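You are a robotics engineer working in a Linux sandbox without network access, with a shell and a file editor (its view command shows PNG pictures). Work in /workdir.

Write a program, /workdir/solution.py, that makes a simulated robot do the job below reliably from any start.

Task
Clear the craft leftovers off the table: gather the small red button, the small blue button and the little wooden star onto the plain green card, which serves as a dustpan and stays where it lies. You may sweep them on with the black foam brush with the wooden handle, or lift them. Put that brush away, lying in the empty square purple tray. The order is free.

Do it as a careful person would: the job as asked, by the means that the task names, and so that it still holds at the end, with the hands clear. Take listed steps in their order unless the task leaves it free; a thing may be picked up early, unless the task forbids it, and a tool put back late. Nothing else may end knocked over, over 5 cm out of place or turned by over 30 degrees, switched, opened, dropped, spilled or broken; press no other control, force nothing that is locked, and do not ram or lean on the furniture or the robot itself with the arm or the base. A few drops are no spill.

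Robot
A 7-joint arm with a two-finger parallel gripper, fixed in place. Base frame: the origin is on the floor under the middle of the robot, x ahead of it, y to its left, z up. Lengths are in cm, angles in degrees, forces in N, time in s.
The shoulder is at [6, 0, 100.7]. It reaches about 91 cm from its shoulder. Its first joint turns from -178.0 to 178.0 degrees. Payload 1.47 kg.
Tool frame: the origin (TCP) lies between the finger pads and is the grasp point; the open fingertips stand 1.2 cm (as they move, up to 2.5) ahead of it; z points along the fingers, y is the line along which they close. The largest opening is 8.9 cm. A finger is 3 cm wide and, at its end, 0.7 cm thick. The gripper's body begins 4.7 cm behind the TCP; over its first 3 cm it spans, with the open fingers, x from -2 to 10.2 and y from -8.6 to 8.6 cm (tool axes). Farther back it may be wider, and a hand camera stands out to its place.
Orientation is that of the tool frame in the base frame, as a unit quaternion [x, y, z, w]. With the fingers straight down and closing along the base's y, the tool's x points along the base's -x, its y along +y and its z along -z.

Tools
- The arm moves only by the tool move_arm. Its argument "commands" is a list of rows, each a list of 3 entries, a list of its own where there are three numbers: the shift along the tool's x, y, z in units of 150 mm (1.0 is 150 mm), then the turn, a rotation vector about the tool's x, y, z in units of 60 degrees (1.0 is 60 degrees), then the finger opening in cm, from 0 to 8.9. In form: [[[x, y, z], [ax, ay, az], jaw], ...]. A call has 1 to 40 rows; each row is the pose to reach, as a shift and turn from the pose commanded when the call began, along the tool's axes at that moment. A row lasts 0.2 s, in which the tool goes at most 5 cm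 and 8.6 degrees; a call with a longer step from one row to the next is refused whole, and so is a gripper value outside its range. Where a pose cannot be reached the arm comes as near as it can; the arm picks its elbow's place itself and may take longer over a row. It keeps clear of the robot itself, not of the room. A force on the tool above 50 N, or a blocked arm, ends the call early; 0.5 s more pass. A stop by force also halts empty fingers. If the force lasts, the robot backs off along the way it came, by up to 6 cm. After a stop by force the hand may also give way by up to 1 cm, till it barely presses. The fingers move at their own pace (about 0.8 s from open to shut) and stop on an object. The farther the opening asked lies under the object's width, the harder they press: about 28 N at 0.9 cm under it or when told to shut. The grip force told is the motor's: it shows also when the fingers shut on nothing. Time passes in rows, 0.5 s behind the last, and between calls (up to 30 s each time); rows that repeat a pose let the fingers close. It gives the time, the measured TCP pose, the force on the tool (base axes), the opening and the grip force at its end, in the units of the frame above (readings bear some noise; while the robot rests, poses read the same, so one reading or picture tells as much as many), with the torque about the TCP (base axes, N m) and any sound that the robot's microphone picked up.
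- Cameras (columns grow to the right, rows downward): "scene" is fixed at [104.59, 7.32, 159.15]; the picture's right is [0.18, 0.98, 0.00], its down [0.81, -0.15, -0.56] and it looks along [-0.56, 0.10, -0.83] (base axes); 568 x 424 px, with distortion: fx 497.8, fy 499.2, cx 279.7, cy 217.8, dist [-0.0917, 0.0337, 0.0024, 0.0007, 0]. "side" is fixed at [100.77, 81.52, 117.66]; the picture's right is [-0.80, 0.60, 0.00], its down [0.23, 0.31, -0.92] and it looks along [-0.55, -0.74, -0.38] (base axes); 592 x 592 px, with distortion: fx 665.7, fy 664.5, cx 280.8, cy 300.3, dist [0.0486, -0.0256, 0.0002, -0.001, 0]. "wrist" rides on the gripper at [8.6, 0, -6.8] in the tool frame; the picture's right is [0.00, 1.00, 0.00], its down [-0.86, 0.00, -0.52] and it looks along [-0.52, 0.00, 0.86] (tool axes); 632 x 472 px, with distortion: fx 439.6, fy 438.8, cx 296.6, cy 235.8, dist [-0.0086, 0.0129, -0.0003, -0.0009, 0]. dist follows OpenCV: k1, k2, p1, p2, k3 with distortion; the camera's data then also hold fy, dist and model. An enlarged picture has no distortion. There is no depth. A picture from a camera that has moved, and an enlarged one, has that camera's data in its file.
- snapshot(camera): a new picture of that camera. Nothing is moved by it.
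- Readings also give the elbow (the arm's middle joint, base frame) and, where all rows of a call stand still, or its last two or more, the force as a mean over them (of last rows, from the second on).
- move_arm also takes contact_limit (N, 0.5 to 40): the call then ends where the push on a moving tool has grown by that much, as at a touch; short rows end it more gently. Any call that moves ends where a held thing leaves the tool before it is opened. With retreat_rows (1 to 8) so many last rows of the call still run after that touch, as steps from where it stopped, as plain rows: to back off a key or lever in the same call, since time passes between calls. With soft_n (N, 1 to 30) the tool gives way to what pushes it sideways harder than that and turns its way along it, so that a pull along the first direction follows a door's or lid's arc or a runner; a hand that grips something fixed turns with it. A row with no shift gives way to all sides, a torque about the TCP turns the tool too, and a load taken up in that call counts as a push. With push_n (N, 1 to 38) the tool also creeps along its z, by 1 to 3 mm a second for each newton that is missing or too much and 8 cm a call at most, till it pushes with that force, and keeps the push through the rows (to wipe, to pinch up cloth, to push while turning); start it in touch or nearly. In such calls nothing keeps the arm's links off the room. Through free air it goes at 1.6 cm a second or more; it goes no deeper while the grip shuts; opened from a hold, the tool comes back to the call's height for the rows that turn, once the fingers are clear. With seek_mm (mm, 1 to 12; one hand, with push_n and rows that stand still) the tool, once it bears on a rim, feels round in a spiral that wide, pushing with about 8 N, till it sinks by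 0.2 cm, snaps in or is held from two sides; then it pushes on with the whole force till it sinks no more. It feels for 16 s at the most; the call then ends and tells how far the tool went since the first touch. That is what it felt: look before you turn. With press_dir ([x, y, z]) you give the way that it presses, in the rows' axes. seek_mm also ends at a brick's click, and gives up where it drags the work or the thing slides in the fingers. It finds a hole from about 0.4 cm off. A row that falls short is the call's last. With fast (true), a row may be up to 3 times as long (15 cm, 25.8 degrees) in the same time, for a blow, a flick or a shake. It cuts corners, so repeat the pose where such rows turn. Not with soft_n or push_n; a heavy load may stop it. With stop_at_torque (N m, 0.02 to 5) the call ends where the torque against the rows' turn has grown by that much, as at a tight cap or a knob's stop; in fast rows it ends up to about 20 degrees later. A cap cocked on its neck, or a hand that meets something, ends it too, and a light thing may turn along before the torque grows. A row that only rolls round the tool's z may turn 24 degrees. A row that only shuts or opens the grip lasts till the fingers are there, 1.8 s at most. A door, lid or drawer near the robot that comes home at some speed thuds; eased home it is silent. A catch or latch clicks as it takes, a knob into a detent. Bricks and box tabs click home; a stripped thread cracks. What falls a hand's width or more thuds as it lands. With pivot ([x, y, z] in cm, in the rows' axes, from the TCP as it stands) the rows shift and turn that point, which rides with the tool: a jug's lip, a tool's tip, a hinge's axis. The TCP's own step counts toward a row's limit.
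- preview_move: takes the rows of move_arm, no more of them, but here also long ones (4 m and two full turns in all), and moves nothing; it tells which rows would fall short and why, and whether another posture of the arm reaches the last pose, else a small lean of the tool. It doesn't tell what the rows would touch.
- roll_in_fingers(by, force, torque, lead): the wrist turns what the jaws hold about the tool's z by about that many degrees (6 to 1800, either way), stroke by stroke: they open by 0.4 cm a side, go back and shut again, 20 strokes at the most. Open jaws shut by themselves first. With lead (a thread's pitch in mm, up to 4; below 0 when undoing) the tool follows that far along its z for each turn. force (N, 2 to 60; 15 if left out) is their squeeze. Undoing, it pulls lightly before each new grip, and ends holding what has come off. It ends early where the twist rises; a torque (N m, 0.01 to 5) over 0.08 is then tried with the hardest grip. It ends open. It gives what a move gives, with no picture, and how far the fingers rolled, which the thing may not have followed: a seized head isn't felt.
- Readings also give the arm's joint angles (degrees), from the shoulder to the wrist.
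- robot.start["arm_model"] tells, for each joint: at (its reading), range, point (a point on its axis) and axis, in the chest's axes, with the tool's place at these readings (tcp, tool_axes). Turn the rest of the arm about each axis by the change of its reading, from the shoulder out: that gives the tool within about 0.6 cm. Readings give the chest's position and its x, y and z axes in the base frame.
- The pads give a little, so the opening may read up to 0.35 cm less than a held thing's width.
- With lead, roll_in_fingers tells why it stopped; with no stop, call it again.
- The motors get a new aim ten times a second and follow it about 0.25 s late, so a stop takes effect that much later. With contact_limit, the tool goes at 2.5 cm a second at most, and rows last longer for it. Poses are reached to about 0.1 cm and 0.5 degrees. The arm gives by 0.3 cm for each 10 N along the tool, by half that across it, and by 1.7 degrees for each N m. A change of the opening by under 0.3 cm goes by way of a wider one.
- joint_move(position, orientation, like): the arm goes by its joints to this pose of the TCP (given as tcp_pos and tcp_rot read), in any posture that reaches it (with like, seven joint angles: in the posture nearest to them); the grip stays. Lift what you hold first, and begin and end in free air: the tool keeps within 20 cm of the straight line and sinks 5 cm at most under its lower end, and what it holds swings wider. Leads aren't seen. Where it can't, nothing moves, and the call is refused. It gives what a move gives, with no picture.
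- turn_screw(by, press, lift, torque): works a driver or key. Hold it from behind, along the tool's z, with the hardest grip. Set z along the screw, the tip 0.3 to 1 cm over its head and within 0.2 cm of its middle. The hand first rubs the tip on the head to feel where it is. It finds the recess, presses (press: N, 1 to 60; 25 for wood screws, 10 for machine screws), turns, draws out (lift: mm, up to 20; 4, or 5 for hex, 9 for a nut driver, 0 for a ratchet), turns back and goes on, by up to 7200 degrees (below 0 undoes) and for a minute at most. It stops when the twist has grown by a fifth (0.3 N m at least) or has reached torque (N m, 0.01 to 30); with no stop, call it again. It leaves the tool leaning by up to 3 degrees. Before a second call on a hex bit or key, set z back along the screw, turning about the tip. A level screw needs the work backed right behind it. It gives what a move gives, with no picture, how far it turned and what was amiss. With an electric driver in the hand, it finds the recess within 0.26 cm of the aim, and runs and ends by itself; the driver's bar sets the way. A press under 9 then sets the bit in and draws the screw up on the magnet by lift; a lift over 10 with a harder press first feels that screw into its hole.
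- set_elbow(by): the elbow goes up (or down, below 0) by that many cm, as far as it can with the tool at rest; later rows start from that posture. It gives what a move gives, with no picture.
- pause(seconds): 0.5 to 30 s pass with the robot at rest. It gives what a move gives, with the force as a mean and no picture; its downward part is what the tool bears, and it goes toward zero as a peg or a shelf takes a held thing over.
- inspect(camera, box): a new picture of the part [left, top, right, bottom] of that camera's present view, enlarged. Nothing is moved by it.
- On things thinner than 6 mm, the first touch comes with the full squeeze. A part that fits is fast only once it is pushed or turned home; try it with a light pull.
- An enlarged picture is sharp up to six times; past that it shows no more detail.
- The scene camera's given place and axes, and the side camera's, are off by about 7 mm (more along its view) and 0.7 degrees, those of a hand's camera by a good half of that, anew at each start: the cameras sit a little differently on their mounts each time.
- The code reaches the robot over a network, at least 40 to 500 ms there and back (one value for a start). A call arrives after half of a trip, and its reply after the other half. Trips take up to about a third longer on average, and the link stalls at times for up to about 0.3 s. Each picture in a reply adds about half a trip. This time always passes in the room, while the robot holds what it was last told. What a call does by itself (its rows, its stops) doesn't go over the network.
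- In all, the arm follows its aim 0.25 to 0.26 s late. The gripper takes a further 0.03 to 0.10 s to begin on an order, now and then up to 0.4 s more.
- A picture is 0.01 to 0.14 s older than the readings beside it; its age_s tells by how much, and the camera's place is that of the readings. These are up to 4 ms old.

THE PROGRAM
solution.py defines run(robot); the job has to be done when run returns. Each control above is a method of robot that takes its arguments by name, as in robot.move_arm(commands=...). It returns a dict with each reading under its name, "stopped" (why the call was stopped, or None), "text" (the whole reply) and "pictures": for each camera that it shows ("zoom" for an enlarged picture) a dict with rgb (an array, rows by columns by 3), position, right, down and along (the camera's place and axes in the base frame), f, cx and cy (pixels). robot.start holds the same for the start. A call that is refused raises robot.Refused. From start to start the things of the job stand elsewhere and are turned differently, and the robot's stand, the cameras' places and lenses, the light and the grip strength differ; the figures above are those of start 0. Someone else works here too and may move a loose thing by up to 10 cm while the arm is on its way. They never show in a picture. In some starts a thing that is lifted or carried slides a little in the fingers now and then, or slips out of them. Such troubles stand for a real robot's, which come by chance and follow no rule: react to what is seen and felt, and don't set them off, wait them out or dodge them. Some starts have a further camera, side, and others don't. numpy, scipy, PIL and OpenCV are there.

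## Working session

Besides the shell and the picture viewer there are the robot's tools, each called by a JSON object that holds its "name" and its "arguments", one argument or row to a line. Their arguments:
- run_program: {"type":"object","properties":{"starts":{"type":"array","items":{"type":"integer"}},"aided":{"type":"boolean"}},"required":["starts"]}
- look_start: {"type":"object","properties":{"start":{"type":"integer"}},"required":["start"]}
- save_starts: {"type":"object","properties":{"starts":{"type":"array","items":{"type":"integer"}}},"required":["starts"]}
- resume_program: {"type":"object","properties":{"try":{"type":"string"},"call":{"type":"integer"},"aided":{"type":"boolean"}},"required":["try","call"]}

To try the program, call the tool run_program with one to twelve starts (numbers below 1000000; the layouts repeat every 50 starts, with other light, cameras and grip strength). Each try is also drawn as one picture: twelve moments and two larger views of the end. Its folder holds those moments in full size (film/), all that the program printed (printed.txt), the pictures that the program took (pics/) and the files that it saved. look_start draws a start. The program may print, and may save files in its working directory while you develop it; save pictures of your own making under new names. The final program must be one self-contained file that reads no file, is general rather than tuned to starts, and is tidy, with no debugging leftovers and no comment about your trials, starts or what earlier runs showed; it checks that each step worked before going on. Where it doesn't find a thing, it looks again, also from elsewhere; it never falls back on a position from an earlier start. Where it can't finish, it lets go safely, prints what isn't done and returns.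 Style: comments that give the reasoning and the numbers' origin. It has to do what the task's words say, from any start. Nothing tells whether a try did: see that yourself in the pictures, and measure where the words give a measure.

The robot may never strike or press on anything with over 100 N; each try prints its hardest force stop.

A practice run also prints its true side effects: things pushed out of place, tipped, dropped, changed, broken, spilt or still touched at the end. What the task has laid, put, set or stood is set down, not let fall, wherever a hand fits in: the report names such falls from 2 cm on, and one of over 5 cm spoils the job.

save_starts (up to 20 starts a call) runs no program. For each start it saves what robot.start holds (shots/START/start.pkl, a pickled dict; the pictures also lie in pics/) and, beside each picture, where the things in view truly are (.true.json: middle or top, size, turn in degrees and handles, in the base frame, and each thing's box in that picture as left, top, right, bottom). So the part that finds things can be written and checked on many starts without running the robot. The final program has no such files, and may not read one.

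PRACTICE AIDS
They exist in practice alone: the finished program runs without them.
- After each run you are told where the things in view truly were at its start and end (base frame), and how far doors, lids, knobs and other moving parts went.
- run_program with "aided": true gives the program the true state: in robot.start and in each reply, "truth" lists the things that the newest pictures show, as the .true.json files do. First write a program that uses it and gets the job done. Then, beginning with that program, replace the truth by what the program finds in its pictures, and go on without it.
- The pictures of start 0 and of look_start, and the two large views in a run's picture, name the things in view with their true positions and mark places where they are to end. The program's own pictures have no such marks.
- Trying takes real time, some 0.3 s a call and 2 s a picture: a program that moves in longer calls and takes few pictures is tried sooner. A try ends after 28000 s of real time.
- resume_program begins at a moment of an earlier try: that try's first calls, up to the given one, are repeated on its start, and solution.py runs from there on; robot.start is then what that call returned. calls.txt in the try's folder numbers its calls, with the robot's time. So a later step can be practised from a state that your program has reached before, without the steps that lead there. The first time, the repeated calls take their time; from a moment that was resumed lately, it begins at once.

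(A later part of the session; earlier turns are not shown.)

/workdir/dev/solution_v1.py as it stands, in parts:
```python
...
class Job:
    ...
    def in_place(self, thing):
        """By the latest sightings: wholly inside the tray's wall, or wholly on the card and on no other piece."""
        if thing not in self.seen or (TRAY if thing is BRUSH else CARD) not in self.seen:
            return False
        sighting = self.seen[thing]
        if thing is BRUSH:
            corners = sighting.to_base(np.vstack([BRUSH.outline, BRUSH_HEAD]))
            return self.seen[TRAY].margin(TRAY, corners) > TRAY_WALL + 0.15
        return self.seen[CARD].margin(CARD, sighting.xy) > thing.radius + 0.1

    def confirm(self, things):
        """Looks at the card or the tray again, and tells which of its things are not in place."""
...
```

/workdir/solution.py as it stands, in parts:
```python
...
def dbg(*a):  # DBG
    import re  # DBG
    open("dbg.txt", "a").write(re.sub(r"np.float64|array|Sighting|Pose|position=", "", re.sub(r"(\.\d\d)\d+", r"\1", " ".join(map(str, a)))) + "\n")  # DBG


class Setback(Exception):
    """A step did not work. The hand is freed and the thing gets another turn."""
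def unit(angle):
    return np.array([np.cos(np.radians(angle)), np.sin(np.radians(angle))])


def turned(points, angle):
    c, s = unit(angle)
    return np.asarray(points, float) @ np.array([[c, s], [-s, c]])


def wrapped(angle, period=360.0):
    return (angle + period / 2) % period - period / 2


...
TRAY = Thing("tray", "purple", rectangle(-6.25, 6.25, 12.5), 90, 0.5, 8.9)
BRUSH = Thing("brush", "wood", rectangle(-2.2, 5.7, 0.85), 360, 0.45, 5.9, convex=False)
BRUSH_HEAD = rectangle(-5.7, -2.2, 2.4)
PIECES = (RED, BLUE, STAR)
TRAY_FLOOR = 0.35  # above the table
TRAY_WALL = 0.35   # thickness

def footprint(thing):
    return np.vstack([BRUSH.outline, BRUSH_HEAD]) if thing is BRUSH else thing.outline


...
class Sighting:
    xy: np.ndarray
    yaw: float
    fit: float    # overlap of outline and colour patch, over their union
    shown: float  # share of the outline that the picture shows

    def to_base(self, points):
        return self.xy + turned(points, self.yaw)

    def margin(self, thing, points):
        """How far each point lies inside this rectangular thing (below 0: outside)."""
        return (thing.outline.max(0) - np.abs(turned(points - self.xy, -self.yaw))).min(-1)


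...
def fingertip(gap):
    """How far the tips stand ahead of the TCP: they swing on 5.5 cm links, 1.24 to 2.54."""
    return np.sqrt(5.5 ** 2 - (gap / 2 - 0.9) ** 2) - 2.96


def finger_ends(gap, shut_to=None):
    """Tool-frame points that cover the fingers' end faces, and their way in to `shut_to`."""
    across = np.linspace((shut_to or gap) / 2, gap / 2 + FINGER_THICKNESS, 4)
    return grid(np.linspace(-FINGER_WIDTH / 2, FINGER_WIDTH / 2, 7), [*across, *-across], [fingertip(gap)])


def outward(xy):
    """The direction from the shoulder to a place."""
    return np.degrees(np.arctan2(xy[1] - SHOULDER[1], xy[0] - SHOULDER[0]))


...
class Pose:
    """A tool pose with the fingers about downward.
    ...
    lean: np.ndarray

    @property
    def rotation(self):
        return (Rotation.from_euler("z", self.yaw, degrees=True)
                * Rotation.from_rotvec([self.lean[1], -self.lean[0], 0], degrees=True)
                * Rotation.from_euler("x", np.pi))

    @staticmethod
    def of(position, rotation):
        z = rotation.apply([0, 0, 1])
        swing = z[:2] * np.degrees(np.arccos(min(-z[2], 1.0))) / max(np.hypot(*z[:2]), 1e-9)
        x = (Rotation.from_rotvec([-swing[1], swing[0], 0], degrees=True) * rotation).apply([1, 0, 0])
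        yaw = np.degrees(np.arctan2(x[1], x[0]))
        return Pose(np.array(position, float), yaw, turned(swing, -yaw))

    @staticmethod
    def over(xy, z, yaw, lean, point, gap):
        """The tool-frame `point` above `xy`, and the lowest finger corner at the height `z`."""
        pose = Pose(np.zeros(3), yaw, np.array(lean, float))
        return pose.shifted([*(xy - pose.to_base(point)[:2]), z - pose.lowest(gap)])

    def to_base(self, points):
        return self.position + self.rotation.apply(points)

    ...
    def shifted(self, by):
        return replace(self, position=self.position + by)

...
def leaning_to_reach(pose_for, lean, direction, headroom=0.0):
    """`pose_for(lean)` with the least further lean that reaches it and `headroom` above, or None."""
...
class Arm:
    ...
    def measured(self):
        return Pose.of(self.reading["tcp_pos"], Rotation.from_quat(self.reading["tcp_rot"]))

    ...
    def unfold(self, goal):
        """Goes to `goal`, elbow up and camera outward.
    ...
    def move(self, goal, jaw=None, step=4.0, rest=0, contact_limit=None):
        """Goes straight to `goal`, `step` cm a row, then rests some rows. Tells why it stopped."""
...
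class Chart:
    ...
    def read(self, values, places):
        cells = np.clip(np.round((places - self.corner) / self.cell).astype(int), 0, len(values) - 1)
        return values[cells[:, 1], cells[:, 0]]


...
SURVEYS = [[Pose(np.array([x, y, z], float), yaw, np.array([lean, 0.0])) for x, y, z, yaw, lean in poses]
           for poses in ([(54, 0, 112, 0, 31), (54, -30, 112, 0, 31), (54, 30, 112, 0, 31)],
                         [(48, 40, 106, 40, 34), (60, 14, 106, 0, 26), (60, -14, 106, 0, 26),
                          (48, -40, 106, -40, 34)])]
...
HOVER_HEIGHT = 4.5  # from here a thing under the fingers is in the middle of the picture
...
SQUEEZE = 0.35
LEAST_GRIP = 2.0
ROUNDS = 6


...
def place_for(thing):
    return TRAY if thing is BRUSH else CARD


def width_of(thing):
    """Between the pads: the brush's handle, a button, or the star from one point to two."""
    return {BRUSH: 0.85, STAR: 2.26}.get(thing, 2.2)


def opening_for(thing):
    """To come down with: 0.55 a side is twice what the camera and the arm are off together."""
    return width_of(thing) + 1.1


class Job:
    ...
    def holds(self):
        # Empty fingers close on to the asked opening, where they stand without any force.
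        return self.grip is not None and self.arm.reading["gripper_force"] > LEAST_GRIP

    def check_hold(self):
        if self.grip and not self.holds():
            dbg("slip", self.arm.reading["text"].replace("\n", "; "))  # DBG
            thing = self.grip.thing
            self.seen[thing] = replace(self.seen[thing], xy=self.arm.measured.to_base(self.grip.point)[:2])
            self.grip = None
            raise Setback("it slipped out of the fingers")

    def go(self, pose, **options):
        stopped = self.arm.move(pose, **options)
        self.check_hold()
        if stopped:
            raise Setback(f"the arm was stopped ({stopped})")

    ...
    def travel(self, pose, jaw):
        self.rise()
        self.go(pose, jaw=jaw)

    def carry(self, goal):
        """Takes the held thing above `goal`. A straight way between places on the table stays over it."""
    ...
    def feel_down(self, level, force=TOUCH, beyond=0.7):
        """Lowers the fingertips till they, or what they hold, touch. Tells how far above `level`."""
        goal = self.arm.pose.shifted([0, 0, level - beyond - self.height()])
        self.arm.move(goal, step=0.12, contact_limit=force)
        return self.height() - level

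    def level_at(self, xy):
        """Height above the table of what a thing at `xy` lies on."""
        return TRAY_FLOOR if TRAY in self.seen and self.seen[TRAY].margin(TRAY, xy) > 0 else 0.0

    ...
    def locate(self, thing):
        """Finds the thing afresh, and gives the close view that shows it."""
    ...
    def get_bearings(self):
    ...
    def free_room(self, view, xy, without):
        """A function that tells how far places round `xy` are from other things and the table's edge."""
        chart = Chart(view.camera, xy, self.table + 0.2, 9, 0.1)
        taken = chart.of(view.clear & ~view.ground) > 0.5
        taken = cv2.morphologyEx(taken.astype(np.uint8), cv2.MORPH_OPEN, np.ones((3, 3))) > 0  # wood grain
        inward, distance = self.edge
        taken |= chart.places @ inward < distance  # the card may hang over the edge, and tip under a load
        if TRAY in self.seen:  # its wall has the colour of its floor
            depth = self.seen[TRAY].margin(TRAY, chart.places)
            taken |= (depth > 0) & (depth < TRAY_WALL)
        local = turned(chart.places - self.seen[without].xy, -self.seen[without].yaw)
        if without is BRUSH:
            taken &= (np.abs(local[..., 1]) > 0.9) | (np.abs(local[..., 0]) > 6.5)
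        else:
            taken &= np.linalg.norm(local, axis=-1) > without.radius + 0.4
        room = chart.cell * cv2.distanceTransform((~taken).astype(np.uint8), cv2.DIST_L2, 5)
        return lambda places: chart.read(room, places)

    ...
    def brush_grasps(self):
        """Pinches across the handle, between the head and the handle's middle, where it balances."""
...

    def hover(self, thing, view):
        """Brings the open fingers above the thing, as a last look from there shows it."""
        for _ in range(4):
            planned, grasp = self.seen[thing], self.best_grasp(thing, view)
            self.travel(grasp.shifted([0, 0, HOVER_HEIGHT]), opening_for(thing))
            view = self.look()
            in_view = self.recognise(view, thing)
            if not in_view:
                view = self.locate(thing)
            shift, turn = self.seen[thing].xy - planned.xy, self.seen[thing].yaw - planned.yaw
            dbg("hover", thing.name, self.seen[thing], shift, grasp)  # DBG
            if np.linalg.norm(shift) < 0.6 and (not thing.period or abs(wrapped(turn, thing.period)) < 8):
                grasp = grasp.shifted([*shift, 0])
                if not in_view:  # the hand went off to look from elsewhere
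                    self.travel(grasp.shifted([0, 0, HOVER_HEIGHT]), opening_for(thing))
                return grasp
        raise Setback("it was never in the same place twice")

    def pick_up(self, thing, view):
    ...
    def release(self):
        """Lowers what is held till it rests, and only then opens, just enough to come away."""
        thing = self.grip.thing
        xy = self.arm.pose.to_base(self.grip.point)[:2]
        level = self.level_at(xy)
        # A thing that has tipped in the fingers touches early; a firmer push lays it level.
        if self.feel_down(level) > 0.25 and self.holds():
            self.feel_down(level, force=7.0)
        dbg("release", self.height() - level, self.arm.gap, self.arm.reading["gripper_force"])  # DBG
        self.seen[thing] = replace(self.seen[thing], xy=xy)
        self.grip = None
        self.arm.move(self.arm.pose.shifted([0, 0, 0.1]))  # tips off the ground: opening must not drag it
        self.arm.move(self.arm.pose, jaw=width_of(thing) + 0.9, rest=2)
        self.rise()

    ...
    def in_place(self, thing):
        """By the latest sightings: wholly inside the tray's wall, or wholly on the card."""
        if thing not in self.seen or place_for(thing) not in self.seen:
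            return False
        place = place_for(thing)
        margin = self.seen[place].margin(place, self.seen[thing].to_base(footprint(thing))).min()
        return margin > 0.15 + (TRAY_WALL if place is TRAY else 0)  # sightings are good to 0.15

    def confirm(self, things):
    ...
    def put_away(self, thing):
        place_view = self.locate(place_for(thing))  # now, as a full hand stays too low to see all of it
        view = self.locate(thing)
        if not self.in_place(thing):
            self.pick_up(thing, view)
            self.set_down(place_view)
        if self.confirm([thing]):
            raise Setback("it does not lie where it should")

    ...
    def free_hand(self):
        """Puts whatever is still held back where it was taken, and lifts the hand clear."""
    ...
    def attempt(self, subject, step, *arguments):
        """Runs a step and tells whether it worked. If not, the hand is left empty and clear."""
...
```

```bash
cd /workdir && python3 - <<'EOF'
import re
s = open('solution.py').read()
def rep(a, b, n=1):
    global s
    assert s.count(a) == n, (s.count(a), a)
    s = s.replace(a, b)

rep('''    fit: float    # overlap of outline and colour patch, over their union
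''', '''    fit: float    # overlap of outline and colour patch, over their union; 0 for a mere guess
''')

rep('''    def check_hold(self):
        if self.grip and not self.holds():
            dbg("slip", self.arm.reading["text"].replace("\\n", "; "))  # DBG
            thing = self.grip.thing
            self.seen[thing] = replace(self.seen[thing], xy=self.arm.measured.to_base(self.grip.point)[:2])
            self.grip = None
            raise Setback("it slipped out of the fingers")
''', '''    def end_grip(self):
        """The thing has left the hand: under the hand is the first place to look for it."""
        thing, xy = self.grip.thing, self.arm.measured.to_base(self.grip.point)[:2]
        self.seen[thing] = replace(self.seen[thing], xy=xy, fit=0.0)
        self.grip = None

    def check_hold(self):
        if self.grip and not self.holds():
            dbg("slip", self.arm.reading["text"].replace("\\n", "; "))  # DBG
            self.end_grip()
            raise Setback("it slipped out of the fingers")
''')

rep('''        thing = self.grip.thing
        xy = self.arm.pose.to_base(self.grip.point)[:2]
        level = self.level_at(xy)
''', '''        thing = self.grip.thing
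        level = self.level_at(self.arm.pose.to_base(self.grip.point)[:2])
''')
rep('''        self.seen[thing] = replace(self.seen[thing], xy=xy)
        self.grip = None
        self.arm.move(self.arm.pose.shifted([0, 0, 0.1]))''', '''        self.end_grip()
        self.arm.move(self.arm.pose.shifted([0, 0, 0.1]))''')

rep('''        inward, distance = self.edge
        taken |= chart.places @ inward < distance  # the card may hang over the edge, and tip under a load
        if TRAY in self.seen:  # its wall has the colour of its floor
            depth = self.seen[TRAY].margin(TRAY, chart.places)
            taken |= (depth > 0) & (depth < TRAY_WALL)
        local = turned(chart.places - self.seen[without].xy, -self.seen[without].yaw)
        if without is BRUSH:
            taken &= (np.abs(local[..., 1]) > 0.9) | (np.abs(local[..., 0]) > 6.5)
        else:
            taken &= np.linalg.norm(local, axis=-1) > without.radius + 0.4
''', '''        # The thing itself is no obstacle; seen aslant, it covers up to its own height more to a side.
        local = turned(chart.places - self.seen[without].xy, -self.seen[without].yaw)
        if without is BRUSH:
            taken &= (np.abs(local[..., 1]) > np.where(local[..., 0] < -1.3, 2.1, 1.1)) | (np.abs(local[..., 0]) > 6.6)
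        else:
            taken &= np.linalg.norm(local, axis=-1) > without.radius + 0.4
        inward, distance = self.edge
        taken |= chart.places @ inward < distance  # the card may hang over the edge, and tip under a load
        if TRAY in self.seen:  # its wall has the colour of its floor
            depth = self.seen[TRAY].margin(TRAY, chart.places)
            taken |= (depth > 0) & (depth < TRAY_WALL)
''')

rep('''    @staticmethod
    def merit(pose, thing, room):
        """Room for the fingers counts up to 0.7 cm; then an upright hand and an easy wrist."""
        clearance = room(pose.to_base(finger_ends(opening_for(thing), width_of(thing)))[:, :2])
''', '''    @staticmethod
    def clearance(pose, thing, room):
        """The room at each point that the fingertips pass as they open or shut round the thing."""
        return room(pose.to_base(finger_ends(opening_for(thing), width_of(thing)))[:, :2])

    def merit(self, pose, thing, room):
        """Room for the fingers counts up to 0.7 cm; then an upright hand and an easy wrist."""
        clearance = self.clearance(pose, thing, room)
''')

rep('''    def hover(self, thing, view):
''', '''    def free_brush(self, view):
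        """Slides the brush into the open if it lies so close beside something that no finger fits in.

        The shut fingertips fit on its head wherever it lies, and hold it better than the table does.
        """
        brush = self.seen[BRUSH]
        room, head = self.free_room(view, brush.xy, without=BRUSH), brush.to_base(BRUSH_HEAD.mean(0))
        # The fingers come down up to 0.3 off; and a head on the tray would drag the tray along.
        if self.level_at(head) or any(self.clearance(pose, BRUSH, room).min() > 0.3 for pose in self.brush_grasps()):
            return view
        axis = brush.to_base(np.linspace([-5.7, 0], [5.7, 0], 20))
        way = max((SLIDE * unit(angle) for angle in range(0, 360, 15)),
                  key=lambda way: sum(room(axis + share * way).min() for share in (0.25, 0.5, 0.75, 1)))
        yaw = outward(head) + wrapped(brush.yaw - outward(head), 180)
        pose = leaning_to_reach(lambda lean: Pose.over(head, self.table, yaw, lean, [0, 0, fingertip(0)], 0),
                                (0, 0), outward(head) - yaw, HOVER_HEIGHT)
        if pose is None:
            return view
        self.travel(pose.shifted([0, 0, HOVER_HEIGHT]), 0.0)
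        self.go(pose.shifted([0, 0, 2.0]), rest=2)
        above = self.feel_down(BRUSH_HEIGHT, beyond=0.5)
        dbg("slide", way, above, self.arm.reading["contact_force"])  # DBG
        if abs(above) < 0.3:  # it lies flat on the table, and the fingers are on it
            self.go(self.arm.pose.shifted([0, 0, -0.15]))  # by the arm's give, about 5 N
            dbg("pressed", self.arm.reading["contact_force"])  # DBG
            self.go(self.arm.pose.shifted([*way, 0]), step=0.4)
            dbg("slid", self.arm.reading["contact_force"])  # DBG
            self.failed[BRUSH].clear()
        return self.locate(BRUSH)

    def hover(self, thing, view):
''')

rep('''TRAY_FLOOR = 0.35  # above the table
''', '''BRUSH_HEIGHT = 0.9
TRAY_FLOOR = 0.35  # above the table
''')
rep('''LEAST_GRIP = 2.0
''', '''LEAST_GRIP = 2.0
SLIDE = 2.5  # beside the handle an open finger needs 1.3, and as much again is to spare
''')

rep('''        """By the latest sightings: wholly inside the tray's wall, or wholly on the card."""
        if thing not in self.seen or place_for(thing) not in self.seen:
            return False
        place = place_for(thing)
        margin = self.seen[place].margin(place, self.seen[thing].to_base(footprint(thing))).min()
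        return margin > 0.15 + (TRAY_WALL if place is TRAY else 0)  # sightings are good to 0.15
''', '''        """By the latest sightings: wholly inside the tray's wall, or wholly on the card and on no other piece."""
        seen, place = {t: sighting for t, sighting in self.seen.items() if sighting.fit}, place_for(thing)
        if thing not in seen or place not in seen:
            return False
        gaps = [np.linalg.norm(seen[thing].xy - seen[other].xy) - thing.radius - other.radius
                for other in PIECES if place is CARD and other in seen and other is not thing]
        margin = seen[place].margin(place, seen[thing].to_base(footprint(thing))).min()
        # Sightings are good to 0.15.
        return margin > 0.15 + (TRAY_WALL if place is TRAY else 0) and min(gaps, default=0) > -0.15
''')

rep('''        if not self.in_place(thing):
            self.pick_up(thing, view)
''', '''        if not self.in_place(thing):
            if thing is BRUSH and self.failed[BRUSH]:
                view = self.free_brush(view)
            self.pick_up(thing, view)
''')
open('solution.py', 'w').write(s)
EOF
python3 -c "import solution"; cp solution.py dev/solution_v6.py
```

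```text
(no output)
```

{"name": "run_program", "arguments": {
  "starts": [2,211]
}}

```text
start 2: the program ran to its end; ended at 252 s after 128 calls; force stops 0; side effects: none; picture: runs/020_start2/film.png
truly, at the start (base frame, cm): button middle [64.1, 24.6, 76.2], turned 168.0 degrees; card blank middle [46.6, 29.4, 76.0], turned -178.0 degrees; button middle [68.3, 14.6, 76.2], turned 15.0 degrees; wooden star middle [46.2, 8.4, 76.2], turned -37.0 degrees; foam paste brush middle [59.8, -6.0, 76.4], turned -13.0 degrees; die tray middle [51.4, -35.5, 76.5], turned 165.0 degrees; frosted plastic shim middle [81.5, -18.5, 76.0], turned -97.0 degrees
truly, at the end (base frame, cm): button middle [47.4, 26.4, 76.2], turned 168.0 degrees; card blank middle [46.6, 29.4, 76.0], turned -177.0 degrees; button middle [46.5, 32.3, 76.2], turned 82.0 degrees; wooden star middle [46.4, 29.5, 76.2], turned 50.0 degrees; foam paste brush middle [51.5, -35.3, 76.8], turned 30.0 degrees; die tray middle [51.4, -35.5, 76.5], turned 165.0 degrees; ink pad middle [87.0, 34.7, 76.7], turned -96.0 degrees; cutting plate middle [79.5, 3.1, 76.1], turned -85.0 degrees; ink pad lid middle [85.0, 44.5, 76.6], turned -81.0 degrees
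Setback (brush): the fingers shut to 0.5 cm with 0 N, and so not on it.
Setback (red button): it slipped out of the fingers.
Done: both buttons and the star lie on the card, and the brush lies in the tray.

start 211: the program ran to its end; ended at 182 s after 106 calls; force stops 0; side effects: none; picture: runs/020_start211/film.png
truly, at the start (base frame, cm): button middle [64.9, 11.3, 76.2], turned 62.0 degrees; card blank middle [57.4, 17.7, 76.0], turned -52.0 degrees; button middle [65.3, 8.0, 76.2], turned -103.0 degrees; wooden star middle [70.5, 43.8, 76.2], turned 95.0 degrees; foam paste brush middle [74.1, -14.2, 76.4], turned 80.0 degrees; die tray middle [61.9, -30.5, 76.5], turned 63.0 degrees
truly, at the end (base frame, cm): button middle [56.7, 18.5, 76.2], turned 132.0 degrees; card blank middle [57.4, 17.7, 76.0], turned -52.0 degrees; button middle [56.4, 15.4, 76.2], turned -103.0 degrees; wooden star middle [59.8, 18.1, 76.2], turned 94.0 degrees; foam paste brush middle [61.7, -30.1, 76.8], turned 110.0 degrees; die tray middle [61.9, -30.5, 76.5], turned 63.0 degrees; cutting plate middle [84.5, 3.1, 76.1], turned -85.0 degrees; magnetic sheet middle [91.7, 12.0, 76.3], turned -93.0 degrees; cutting plate middle [91.7, 12.0, 76.1], turned -93.0 degrees; bare clear stamp middle [94.6, 18.1, 76.1], turned -104.0 degrees; ink pad middle [92.0, 34.7, 76.7], turned -96.0 degrees; card strip middle [96.2, 11.6, 76.5], turned -93.0 degrees; ink pad lid middle [90.0, 44.5, 76.6], turned -81.0 degrees
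truly, parts that move: torn end flap turns from 75 (shut) to 0 (open) degrees: -0 at the start, -0 to -0 on the way, -0 at the end; calendar door turns from 0 (shut) to 115 (open) degrees: 7 at the start, -0 to 7 on the way, 7 at the end; folder flap turns from 0 (shut) to 165 (open) degrees: -0.2 at the start, -0.2 to -0.2 on the way, -0.2 at the end; reverse button slides from 0 (shut) to 2 (open) mm: -0 at the start, -0 to -0 on the way, -0 at the end; calendar door turns from 0 (shut) to 115 (open) degrees: -0 at the start, -0 to -0 on the way, -0 at the end; calendar door turns from 0 (shut) to 115 (open) degrees: -0 at the start, -0 to -0 on the way, -0 at the end; calendar door turns from 0 (shut) to 115 (open) degrees: 7 at the start, 7 to 7 on the way, 7 at the end; calendar door turns from 0 (shut) to 115 (open) degrees: -0 at the start, -0 to -0 on the way, -0 at the end
Done: both buttons and the star lie on the card, and the brush lies in the tray.
```

```bash
cd /workdir && cut -c1-220 runs/020_start2/dbg.txt | head -40; head -40 runs/020_start2/calls.txt | cut -c1-200; ls runs/020_start2/pics | head -30
```

```text
look 5.0 [54.02, -0.02, 111.98] [0.96, -0.00, 0.26, 0.0] 8.85 None [0.1, -22.4, -0.1, 126.1, -0.2, 45.3, 0.3]
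look 8.6 [53.94, -29.88, 112.09] [0.96, 0.0, 0.26, -0.00] 8.85 None [-5.0, -2.6, -32.5, 104.2, 21.1, 54.6, -46.5]
look 13.1 [54.12, 29.87, 111.78] [0.96, -0.00, 0.26, 0.00] 8.85 None [5.6, -2.2, 31.8, 104.4, -21.5, 54.2, 46.8]
bearings 77.0 {'card': (xy=([45.84, 29.42]), yaw=92.0, fit=0.97, shown=1.0), 'tray': (xy=([ 50.59, -35.53]), yaw=76.0, fit=0.97, shown=1.0), 'brush': (xy=([58.99, -5.83]), yaw=346.5, fit=0.89, shown=1.0), 'red button': (
look 21.9 [44.44, 28.36, 87.04] [0.95, 0.31, 0.00, -0.00] 8.85 None [8.1, 9.7, 29.1, 123.6, -6.2, 48.0, 4.5]
table 76.02
look 36.9 [45.2, 28.49, 86.32] [0.95, 0.31, 0.0, 0.00] 8.89 None [8.9, 11.8, 28.2, 122.2, -7.9, 47.7, 5.8]
look 40.6 [44.4, 30.63, 84.19] [0.92, -0.37, 0.0, 0.0] 8.89 None [20.8, 14.4, 18.4, 121.8, -6.5, 44.7, 87.6]
look 44.1 [48.03, 30.27, 95.25] [0.95, 0.30, -0.00, 0.0] 8.89 None [11.6, 11.1, 26.0, 107.0, -5.3, 63.4, 3.6]
look 47.7 [47.13, 26.97, 84.24] [0.53, 0.84, 0.00, 0.0] 8.89 None [2.6, 16.0, 31.8, 121.7, -11.7, 45.1, -74.3]
mount [-0.03 -0.72  1.06  0.06  0.13  0.61] 0.01
edge (([1., 0.]), (43.95))
look 56.9 [51.88, -36.62, 94.18] [0.94, -0.32, -0.00, 0.00] 8.89 None [-35.4, 23.8, -3.9, 89.7, 1.5, 66.5, -1.2]
look 61.0 [58.62, -5.96, 89.37] [0.99, -0.05, -0.00, 0.00] 8.89 None [-15.0, 15.8, 9.4, 109.6, -3.4, 54.9, 2.4]
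look 63.9 [62.24, -6.71, 83.06] [0.99, -0.11, -0.00, 0.0] 1.98 None [-13.3, 27.5, 7.3, 103.5, -4.5, 49.3, 9.8]
hover brush (xy=([59.77, -5.99]), yaw=346.5, fit=0.86, shown=0.99) [-0.06  0.09] (([62.36, -6.69, 78.57]), yaw=(-13.50), lean=([0., 0.]))
touch -0.03 [ 0.09  0.   -0.04]
look 71.1 [62.39, -6.6, 78.53] [0.99, -0.11, 0.0, 0.0] 1.98 None [-12.7, 32.3, 6.7, 104.4, -5.2, 43.6, 10.4]
not recognised brush []
shut 0.47 0.1 -0.00
look 82.5 [45.63, 28.04, 86.3] [0.95, 0.30, 0.00, 0.00] 8.87 None [9.2, 11.8, 27.0, 122.1, -7.7, 47.5, 6.0]
look 85.6 [65.4, 14.22, 84.17] [0.99, 0.11, -0.00, 0.0] 8.87 None [2.1, 35.3, 14.4, 89.9, -10.0, 56.2, 6.0]
look 87.6 [68.23, 14.64, 82.86] [0.99, 0.11, -0.00, 0.00] 3.31 None [3.5, 42.0, 13.4, 80.8, -10.7, 58.4, 6.3]
hover red button (xy=([68.32, 14.61]), yaw=0.0, fit=0.95, shown=1.0) [0.02 0.04] (([68.3 , 14.57, 78.52]), yaw=(13.16), lean=([0., 0.]))
touch -0.06 [ 0.01 -0.01 -0.06]
look 93.2 [68.33, 14.6, 78.46] [0.99, 0.11, -0.00, 0.00] 3.31 None [3.9, 45.9, 12.6, 81.8, -11.3, 53.6, 6.6]
shut 2.15 7.7 -0.06
land (xy=([46.61, 29.38]), yaw=92.0, fit=0.98, shown=1.0) [47.31 26.41 76.29] (([47.36, 26.42, 78.57]), yaw=(12.58), lean=([-0.03, -0.04]))
slip clock: 99.0; tcp_pos: [55.4, 21.79, 79.07]; tcp_rot: [0.99, 0.11, -0.00, -0.00]; contact_force: [0.3, 2.4, 0.4]; torque: [-0.19, -0.02, -0.01]; finger_gap: 1.79; gripper_force: 0.1; joint angles: [9.5, 28.0, 15.2, 1
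look 102.1 [45.69, 28.36, 86.08] [0.95, 0.30, 0.00, 0.0] 8.84 None [11.9, 12.2, 24.5, 121.8, -6.9, 47.2, 4.7]
look 104.8 [61.37, 23.75, 84.12] [0.97, 0.20, 0.00, 0.00] 8.84 None [10.1, 33.8, 16.2, 92.8, -11.0, 54.9, 6.5]
look 107.0 [64.25, 24.32, 83.0] [0.98, 0.2, 0.0, 0.00] 3.26 None [11.3, 40.4, 15.2, 83.7, -11.7, 57.4, 6.2]
hover blue button (xy=([64.13, 24.58]), yaw=0.0, fit=0.95, shown=1.0) [-0.01  0.02] (([64.14, 24.57, 78.52]), yaw=(22.90), lean=([0., 0.]))
touch -0.03 [ 0.1  -0.08 -0.03]
look 112.3 [64.23, 24.5, 78.49] [0.98, 0.2, 0.0, 0.0] 3.26 None [12.0, 44.4, 14.3, 84.8, -12.6, 52.4, 6.9]
shut 2.18 10.4 -0.03
land (xy=([46.61, 29.35]), yaw=92.0, fit=0.97, shown=1.0) [47.32 26.37 76.27] (([47.34, 26.38, 78.57]), yaw=(22.55), lean=([ 0.01, -0.02]))
look 117.8 [47.23, 26.19, 79.41] [0.98, 0.19, -0.00, -0.00] 2.18 blue button [14.2, 19.9, 18.3, 123.7, -9.7, 37.8, 16.7]
agreement 0.98 0.83
release -0.01 2.18 10.1
1 4.0 s joint_move
2 5.0 s move_arm
3 5.3 s snapshot
4 8.6 s move_arm
5 8.9 s snapshot
6 13.1 s move_arm
7 13.4 s snapshot
8 21.9 s move_arm
9 22.2 s snapshot
10 24.0 s move_arm
11 31.4 s move_arm
12 32.4 s move_arm
13 34.1 s move_arm
14 35.7 s move_arm
15 36.9 s move_arm
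16 37.2 s snapshot
17 40.6 s move_arm
18 40.9 s snapshot
19 44.1 s move_arm
20 44.4 s snapshot
21 47.7 s move_arm
22 48.0 s snapshot
23 55.7 s move_arm
24 56.9 s move_arm
25 57.1 s snapshot
26 61.0 s move_arm
27 61.3 s snapshot
28 63.9 s move_arm
29 64.2 s snapshot
30 67.3 s move_arm
31 71.1 s move_arm
32 71.4 s snapshot
33 75.8 s move_arm
34 77.4 s move_arm
35 79.7 s move_arm
36 82.5 s move_arm
37 82.8 s snapshot
38 85.6 s move_arm
39 85.8 s snapshot
40 87.6 s move_arm
000_scene.json
000_scene.png
000_side.json
000_side.png
000_wrist.json
000_wrist.png
003_wrist.json
003_wrist.png
006_wrist.json
006_wrist.png
009_wrist.json
009_wrist.png
012_wrist.json
012_wrist.png
021_wrist.json
021_wrist.png
023_wrist.json
023_wrist.png
026_wrist.json
026_wrist.png
028_wrist.json
028_wrist.png
032_wrist.json
032_wrist.png
035_wrist.json
035_wrist.png
037_wrist.json
037_wrist.png
041_wrist.json
041_wrist.png
```

```bash
cd /workdir && cat dev/pics.py; ls runs/020_start2/pics | grep png | head -30 | tr '\n' ' '; python3 dev/pics.py runs/020_start2 11 16 3 420; grep -n -A12 "hover brush" runs/020_start2/dbg.txt | cut -c1-200 | tail -16
```

```text
import sys,cv2,glob
sys.path.insert(0,'.')
from dev.logsheet import tile
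d=sys.argv[1]; fs=sorted(glob.glob(d+'/pics/*.png')); a,b=int(sys.argv[2]),int(sys.argv[3])
fs=[f for f in fs if a<=int(f.split('/')[-1][:3])<=b]
tile([(f.split('/')[-1],cv2.imread(f)[:,:,::-1]) for f in fs],'dev/o.png',int(sys.argv[4]) if len(sys.argv)>4 else 4,int(sys.argv[5]) if len(sys.argv)>5 else 360)
000_scene.png 000_side.png 000_wrist.png 003_wrist.png 006_wrist.png 009_wrist.png 012_wrist.png 021_wrist.png 023_wrist.png 026_wrist.png 028_wrist.png 032_wrist.png 035_wrist.png 037_wrist.png 041_wrist.png 048_wrist.png 050_wrist.png 052_wrist.png 057_wrist.png 064_wrist.png 067_wrist.png 069_wrist.png 073_wrist.png 077_wrist.png 085_wrist.png 087_wrist.png 089_wrist.png 092_wrist.png 095_wrist.png 100_wrist.png 27-shut 2.15 7.7 -0.06
28-land (xy=([46.61, 29.38]), yaw=92.0, fit=0.98, shown=1.0) [47.31 26.41 76.29] (([47.36, 26.42, 78.57]), yaw=(12.58), lean=([-0.03, -0.04]))
--
59:hover brush (xy=([ 55.52, -14.16]), yaw=14.0, fit=0.84, shown=0.99) [0.09 0.  ] (([ 57.96, -13.54,  78.57]), yaw=(13.99), lean=([0., 0.]))
60-touch -0.04 [-0.07  0.04 -0.04]
61-look 175.6 [57.98, -13.49, 78.53] [0.99, 0.11, 0.00, 0.0] 1.92 None [-14.9, 27.2, 0.3, 112.7, -0.1, 40.1, -28.2]
62-not recognised brush []
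63-shut 0.82 21.3 -0.02
64-land (xy=([ 51.22, -35.48]), yaw=75.0, fit=0.96, shown=1.0) [ 51.57 -35.28  76.85] (([ 53.76, -34.  ,  78.9 ]), yaw=(30.25), lean=([ 0.06, -0.01]))
65-look 186.8 [53.9, -33.99, 80.43] [0.96, 0.26, 0.0, 0.00] 0.82 brush [-34.6, 33.2, -0.8, 98.9, 0.2, 47.6, -65.6]
66-agreement 0.92 1.87
67-release -0.00 0.82 21.3
68-look 199.1 [52.75, -36.82, 94.12] [0.94, -0.32, -0.00, -0.00] 8.89 None [-27.7, 26.1, -13.3, 87.1, 6.4, 67.7, -3.9]
69-confirm brush (xy=([ 51.39, -35.33]), yaw=29.5, fit=0.91, shown=1.0) True
70-look 207.9 [45.33, 28.69, 86.28] [0.95, 0.30, 0.00, -0.00] 8.89 None [15.0, 11.6, 21.8, 121.9, -5.8, 47.3, 4.5]
71-look 211.1 [53.16, 20.99, 84.38] [0.97, 0.20, 0.0, -0.00] 8.89 None [9.3, 18.1, 15.4, 116.0, -6.2, 46.5, 4.4]
```

```bash
cd /workdir && python3 dev/pics.py runs/020_start2 35 41 3 500
```

```text
(no output)
```

View /workdir/dev/o.png

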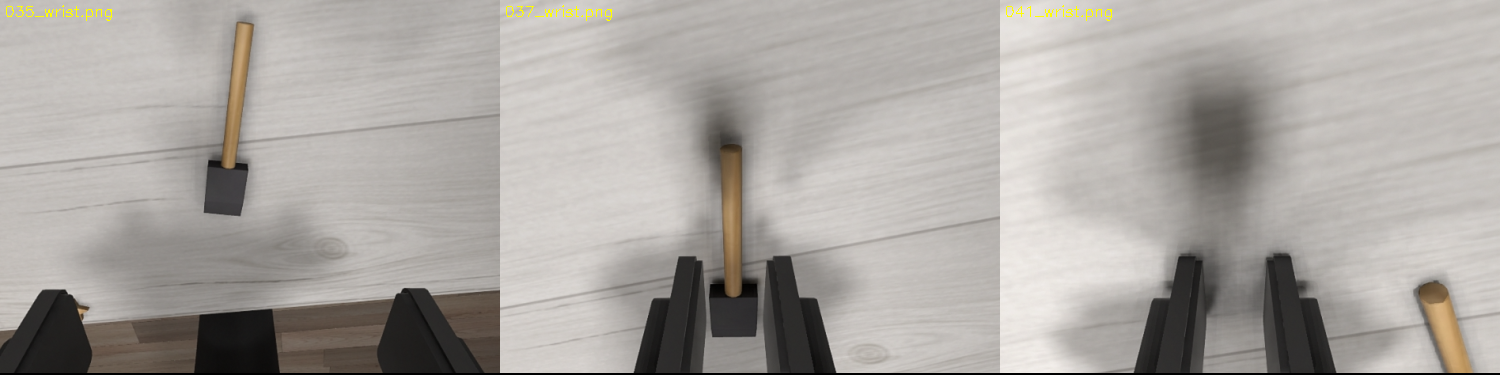

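```bash
cd /workdir && cat > dev/inject_wall.py <<'EOF'


# ---- staging (development only): lay the brush tight against the tray's outer wall, then fetch it
def run(robot):
    job = Job(robot)
    job.arm.unfold(SURVEYS[0][0])
    job.get_bearings()
    for slant, flip in ((0, 0), (6, 180)):
        job.locate(TRAY)
        for _ in range(3):
            try:
                job.pick_up(BRUSH, job.locate(BRUSH))
                tray = job.seen[TRAY]
                normal = max(tray.yaw + np.arange(0, 360, 90), key=lambda a: unit(a)[1])
                byaw = normal + 90 + flip
                tip_in = 1 if unit(byaw + 90) @ unit(normal) < 0 else -1
                byaw += slant * tip_in
                xy = tray.xy + (6.25 + 3.2) * unit(normal)
                yaw = outward(xy) + wrapped(byaw - job.grip.twist - outward(xy))
                if abs(yaw - outward(xy)) > 115:
                    yaw = outward(xy) + wrapped(yaw - outward(xy), 180)
                pose = leaning_to_reach(lambda lean: Pose.over(xy, job.table, yaw, lean, job.grip.point, job.arm.gap), (0, 0), outward(xy) - yaw, 2)
                job.carry(pose); job.release()
                break
            except Setback as e:
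                print("  staging setback", e); job.free_hand()
        job.locate(BRUSH)
        brush = job.seen[BRUSH]
        head = brush.to_base(BRUSH_HEAD.mean(0))
        gap = -tray.margin(TRAY, brush.to_base(footprint(BRUSH))).max()
        yaw = outward(head) + wrapped(brush.yaw - outward(head), 180)
        pose = leaning_to_reach(lambda lean: Pose.over(head, job.table, yaw, lean, [0, 0, fingertip(0)], 0), (0, 0), outward(head) - yaw, 4)
        job.travel(pose.shifted([0, 0, 4]), 0.0); job.go(pose.shifted([0, 0, 2.0]), rest=2)
        print("stage touch", round(job.feel_down(BRUSH_HEIGHT, beyond=0.5), 2), "gap", round(gap, 2))
        job.go(job.arm.pose.shifted([0, 0, -0.15])); job.go(job.arm.pose.shifted([*(-(gap - 0.05) * unit(normal)), 0]), step=0.4)
        job.locate(BRUSH); job.locate(TRAY)
        print("staged gap", round(-job.seen[TRAY].margin(TRAY, job.seen[BRUSH].to_base(footprint(BRUSH))).max(), 2), "yaw change", job.seen[BRUSH].yaw - brush.yaw)
        job.failed[BRUSH] = []
        for k in range(4):
            if job.attempt("brush", job.put_away, BRUSH):
                print("fetched in turn", k + 1); break
EOF
cat dev/solution_v6.py dev/inject_wall.py > solution.py
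```

```text
(no output)
```

{"name": "run_program", "arguments": {
  "starts": [102,0,111,104]
}}

```text
start 102: the program ran to its end; ended at 240 s after 117 calls; force stops 0; side effects: none; picture: runs/021_start102/film.png
truly, at the start (base frame, cm): button middle [64.1, 24.6, 76.2], turned 168.0 degrees; card blank middle [46.6, 29.4, 76.0], turned -178.0 degrees; button middle [68.3, 14.6, 76.2], turned 15.0 degrees; wooden star middle [46.2, 8.4, 76.2], turned -37.0 degrees; foam paste brush middle [59.8, -6.0, 76.4], turned -13.0 degrees; die tray middle [51.4, -35.5, 76.5], turned 165.0 degrees
truly, at the end (base frame, cm): button middle [64.1, 24.6, 76.2], turned 168.0 degrees; card blank middle [46.6, 29.4, 76.0], turned -177.0 degrees; button middle [68.3, 14.6, 76.2], turned 15.0 degrees; wooden star middle [46.2, 8.4, 76.2], turned -37.0 degrees; foam paste brush middle [51.7, -35.8, 76.8], turned -59.0 degrees; die tray middle [51.5, -35.5, 76.5], turned 165.0 degrees; card blank middle [77.5, -44.5, 76.0], turned -86.0 degrees; card blank middle [77.0, -53.0, 76.0], turned -93.0 degrees; frosted plastic shim middle [81.5, -18.5, 76.0], turned -97.0 degrees; card blank middle [91.0, -47.0, 76.0], turned -96.0 degrees
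truly, parts that move: calendar door turns from 0 (shut) to 115 (open) degrees: -0 at the start, -0 to -0 on the way, -0 at the end; calendar door turns from 0 (shut) to 115 (open) degrees: -0 at the start, -0 to -0 on the way, -0 at the end; calendar door turns from 0 (shut) to 115 (open) degrees: 3 at the start, 3 to 3 on the way, 3 at the end; calendar door turns from 0 (shut) to 115 (open) degrees: -0 at the start, -0 to -0 on the way, -0 at the end; folder flap turns from 0 (shut) to 165 (open) degrees: -0.2 at the start, -0.2 to -0.2 on the way, -0.2 at the end
stage touch -0.05 gap 1.87
staged gap 0.51 yaw change 0.0
fetched in turn 1
stage touch -0.06 gap 2.2
staged gap 0.77 yaw change 0.5
fetched in turn 1

start 0: the program ran to its end; ended at 305 s after 136 calls; force stops 0; side effects: none; picture: runs/021_start0/film.png
truly, at the start (base frame, cm): button middle [59.8, 46.4, 76.2], turned -106.0 degrees; card blank middle [62.5, 6.2, 76.0], turned 7.0 degrees; button middle [74.7, 16.6, 76.2], turned 21.0 degrees; wooden star middle [63.6, 34.5, 76.2], turned 2.0 degrees; foam paste brush middle [66.5, 24.2, 76.4], turned -33.0 degrees; die tray middle [66.3, -8.2, 76.5], turned -67.0 degrees
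truly, at the end (base frame, cm): button middle [59.8, 46.4, 76.2], turned -106.0 degrees; card blank middle [62.6, 6.8, 76.0], turned 5.0 degrees; button middle [74.7, 16.6, 76.2], turned 21.0 degrees; wooden star middle [63.6, 34.5, 76.2], turned 2.0 degrees; foam paste brush middle [66.6, -8.3, 76.8], turned -22.0 degrees; die tray middle [66.4, -8.2, 76.5], turned -67.0 degrees; frosted plastic shim middle [86.5, -13.5, 76.0], turned -97.0 degrees; cutting plate middle [84.5, 8.1, 76.1], turned -85.0 degrees; card blank middle [82.5, -39.5, 76.0], turned -86.0 degrees; magnetic sheet middle [91.7, 17.0, 76.3], turned -93.0 degrees; cutting plate middle [91.7, 17.0, 76.1], turned -93.0 degrees
stage touch -0.04 gap 2.06
staged gap 0.44 yaw change 0.5
fetched in turn 1
stage touch -0.04 gap 2.17
staged gap 0.49 yaw change 0.0
Setback (brush): a finger stopped 1.0 cm above the ground.
fetched in turn 2

start 111: the program ran to its end; ended at 198 s after 116 calls; force stops 0; side effects: none; picture: runs/021_start111/film.png
truly, at the start (base frame, cm): button middle [64.9, 11.3, 76.2], turned 62.0 degrees; card blank middle [57.4, 17.7, 76.0], turned -52.0 degrees; button middle [65.3, 8.0, 76.2], turned -103.0 degrees; wooden star middle [70.5, 43.8, 76.2], turned 95.0 degrees; foam paste brush middle [74.1, -14.2, 76.4], turned 80.0 degrees; die tray middle [61.9, -30.5, 76.5], turned 63.0 degrees
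truly, at the end (base frame, cm): button middle [64.9, 11.3, 76.2], turned 62.0 degrees; card blank middle [57.5, 17.7, 76.0], turned -52.0 degrees; button middle [65.3, 8.0, 76.2], turned -103.0 degrees; wooden star middle [70.5, 43.8, 76.2], turned 95.0 degrees; foam paste brush middle [61.9, -30.1, 76.8], turned 108.0 degrees; die tray middle [61.9, -30.4, 76.5], turned 63.0 degrees; card blank middle [82.5, -44.5, 76.0], turned -86.0 degrees; frosted plastic shim middle [86.5, -18.5, 76.0], turned -97.0 degrees; card blank middle [82.0, -53.0, 76.0], turned -93.0 degrees; card blank middle [96.0, -47.0, 76.0], turned -96.0 degrees; folder flap middle [100.0, -35.5, 76.2], turned to -0.2 degrees (shut 0.0, open 165.0); embossing folder middle [100.0, -35.5, 76.1], turned -85.0 degrees; cutting plate middle [84.5, 3.1, 76.1], turned -85.0 degrees
truly, parts that move: torn end flap turns from 75 (shut) to 0 (open) degrees: -0 at the start, -0 to -0 on the way, -0 at the end; calendar door turns from 0 (shut) to 115 (open) degrees: 7 at the start, -0 to 7 on the way, -0 at the end; folder flap turns from 0 (shut) to 165 (open) degrees: -0.2 at the start, -0.2 to -0.2 on the way, -0.2 at the end; reverse button slides from 0 (shut) to 2 (open) mm: -0 at the start, -0 to -0 on the way, -0 at the end
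stage touch -0.08 gap 2.01
staged gap 0.62 yaw change 0.0
fetched in turn 1
stage touch -0.08 gap 1.27
staged gap 0.36 yaw change 0.5
fetched in turn 1

start 104: the program ran to its end; ended at 263 s after 136 calls; force stops 0; side effects: none; picture: runs/021_start104/film.png
truly, at the start (base frame, cm): button middle [54.8, 30.3, 76.2], turned -71.0 degrees; card blank middle [60.6, 15.7, 76.0], turned -30.0 degrees; button middle [53.4, 12.4, 76.2], turned -143.0 degrees; wooden star middle [58.6, 47.5, 76.2], turned 64.0 degrees; foam paste brush middle [57.7, 3.4, 76.4], turned 9.0 degrees; die tray middle [57.0, -39.1, 76.5], turned 149.0 degrees; cutting plate middle [79.5, 8.1, 76.1], turned -85.0 degrees
truly, at the end (base frame, cm): button middle [54.8, 30.3, 76.2], turned -71.0 degrees; card blank middle [60.6, 15.7, 76.0], turned -30.0 degrees; button middle [53.4, 12.4, 76.2], turned -143.0 degrees; wooden star middle [58.6, 47.5, 76.2], turned 64.0 degrees; foam paste brush middle [57.0, -39.2, 76.8], turned -76.0 degrees; die tray middle [57.0, -39.0, 76.5], turned 149.0 degrees; card blank middle [77.5, -39.5, 76.0], turned -86.0 degrees; card blank middle [77.0, -48.0, 76.0], turned -93.0 degrees; card blank middle [91.0, -42.0, 76.0], turned -96.0 degrees; frosted plastic shim middle [81.5, -13.5, 76.0], turned -97.0 degrees; punch lever middle [95.0, -54.8, 80.9], turned to -0.0 degrees (shut 0.0, open 14.0); folder flap middle [95.0, -30.5, 76.2], turned to -0.2 degrees (shut 0.0, open 165.0); embossing folder middle [95.0, -30.5, 76.1], turned -85.0 degrees; lever punch middle [96.0, -55.0, 77.8], turned -102.0 degrees
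truly, parts that move: torn end flap turns from 75 (shut) to 0 (open) degrees: -0 at the start, -0 to -0 on the way, -0 at the end; calendar door turns from 0 (shut) to 115 (open) degrees: -0 at the start, -0 to -0 on the way, -0 at the end; calendar door turns from 0 (shut) to 115 (open) degrees: 7 at the start, 7 to 7 on the way, 7 at the end; calendar door turns from 0 (shut) to 115 (open) degrees: -0 at the start, -0 to -0 on the way, -0 at the end; punch lever turns from 0 (shut) to 14 (open) degrees: -0 at the start, -0 to -0 on the way, -0 at the end; folder flap turns from 0 (shut) to 165 (open) degrees: -0.2 at the start, -0.2 to -0.2 on the way, -0.2 at the end; calendar door turns from 0 (shut) to 115 (open) degrees: -0 at the start, -0 to -0 on the way, -0 at the end; calendar door turns from 0 (shut) to 115 (open) degrees: 3 at the start, 3 to 3 on the way, 3 at the end
stage touch -0.05 gap 1.84
staged gap 0.45 yaw change 1.0
fetched in turn 1
stage touch -0.05 gap 2.09
staged gap 0.38 yaw change 1.0
Setback (brush): a finger stopped 1.0 cm above the ground.
fetched in turn 2
```

```bash
cd /workdir && for s in 0 104 111; do echo == $s; grep -v '^look' runs/021_start$s/dbg.txt | cut -c1-190 | grep -E 'hover|touch|slid|pressed|shut' | tail -14; done
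```

```text
== 0
hover brush (xy=([63.32, -0.7 ]), yaw=22.0, fit=0.86, shown=0.99) [0.06 0.03] (([65.65,  0.29, 78.53]), yaw=(23.0), lean=([0., 0.]))
touch 0.19 [ 0.05 -0.03  0.2 ]
shut 0.83 10.3 0.21
hover brush (xy=([66.28, -7.83]), yaw=68.0, fit=0.85, shown=0.96) [-0.01 -0.07] (([67.31, -5.37, 78.88]), yaw=(67.0), lean=([0., 0.]))
touch 0.03 [ 0.04 -0.05  0.04]
shut 0.84 20.9 0.41
hover brush (xy=([63.5 , -0.74]), yaw=15.5, fit=0.83, shown=0.99) [0.09 0.11] (([65.91, -0.14, 78.53]), yaw=(16.00), lean=([0., 0.]))
touch 0.98 [0.07 0.07 0.99]
slide [-0.65  2.41] -0.04 [-0.3, -0.2, 0.0]
pressed [-0.2, -0.3, 2.5]
slid [1.4, -1.4, 4.0]
hover brush (xy=([63.04,  1.18]), yaw=15.5, fit=0.83, shown=0.99) [0.14 0.03] (([65.4 ,  1.85, 78.53]), yaw=(15.50), lean=([0., 0.]))
touch 0.01 [0.05 0.   0.02]
shut 0.85 8.9 0.01
== 104
hover brush (xy=([ 61.05, -32.06]), yaw=329.5, fit=0.82, shown=0.97) [ 0.06 -0.01] (([ 62.63, -33.01,  78.55]), yaw=(-30.50), lean=([0., 0.]))
touch 0.17 [0.02 0.07 0.18]
shut 0.81 17.2 0.19
hover brush (xy=([ 57.27, -38.97]), yaw=14.0, fit=0.83, shown=0.93) [ 0.06 -0.09] (([ 59.75, -38.3 ,  78.9 ]), yaw=(13.00), lean=([0., 0.]))
touch 0.01 [-0.05  0.03  0.02]
shut 0.83 8.1 0.40
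hover brush (xy=([ 61.03, -32.44]), yaw=322.0, fit=0.81, shown=0.98) [ 0.11 -0.01] (([ 61.87, -33.16,  78.55]), yaw=(-37.5), lean=([0., 0.]))
touch 0.95 [ 0.04 -0.01  0.96]
slide [1.25 2.17] -0.05 [-0.6, -0.4, 0.5]
pressed [1.0, -0.5, 1.9]
slid [-1.2, -2.1, 3.7]
hover brush (xy=([ 62.14, -30.79]), yaw=322.0, fit=0.80, shown=0.98) [ 0.18 -0.14] (([ 64.02, -32.23,  78.55]), yaw=(-37.49), lean=([0., 0.]))
touch -0.01 [-0.04  0.   -0.01]
shut 0.82 18.2 0.00
== 111
hover brush (xy=([ 74.06, -14.13]), yaw=80.0, fit=0.86, shown=1.0) [-0.02  0.02] (([ 74.17, -13.66,  78.57]), yaw=(-100.00), lean=([0., 0.]))
touch -0.04 [-0.09  0.01 -0.05]
shut 0.85 21.7 -0.03
hover brush (xy=([ 65.4, -23.3]), yaw=152.5, fit=0.86, shown=0.93) [-0.04  0.02] (([ 63.14, -22.12,  78.57]), yaw=(-27.50), lean=([0., 0.]))
touch 0.16 [ 0.07 -0.01  0.17]
shut 0.83 21.2 0.20
hover brush (xy=([ 61.76, -30.19]), yaw=108.0, fit=0.83, shown=1.0) [-0.02  0.08] (([ 61.63, -29.8 ,  78.92]), yaw=(-72.5), lean=([0., 0.]))
touch -0.00 [ 0.05 -0.03  0.  ]
shut 0.86 21.0 0.35
hover brush (xy=([ 65.54, -22.76]), yaw=145.5, fit=0.85, shown=0.97) [-0.06  0.02] (([ 63.45, -21.33,  78.57]), yaw=(-34.0), lean=([0., 0.]))
touch -0.04 [ 0.07  0.07 -0.05]
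shut 0.83 21.6 -0.03
```

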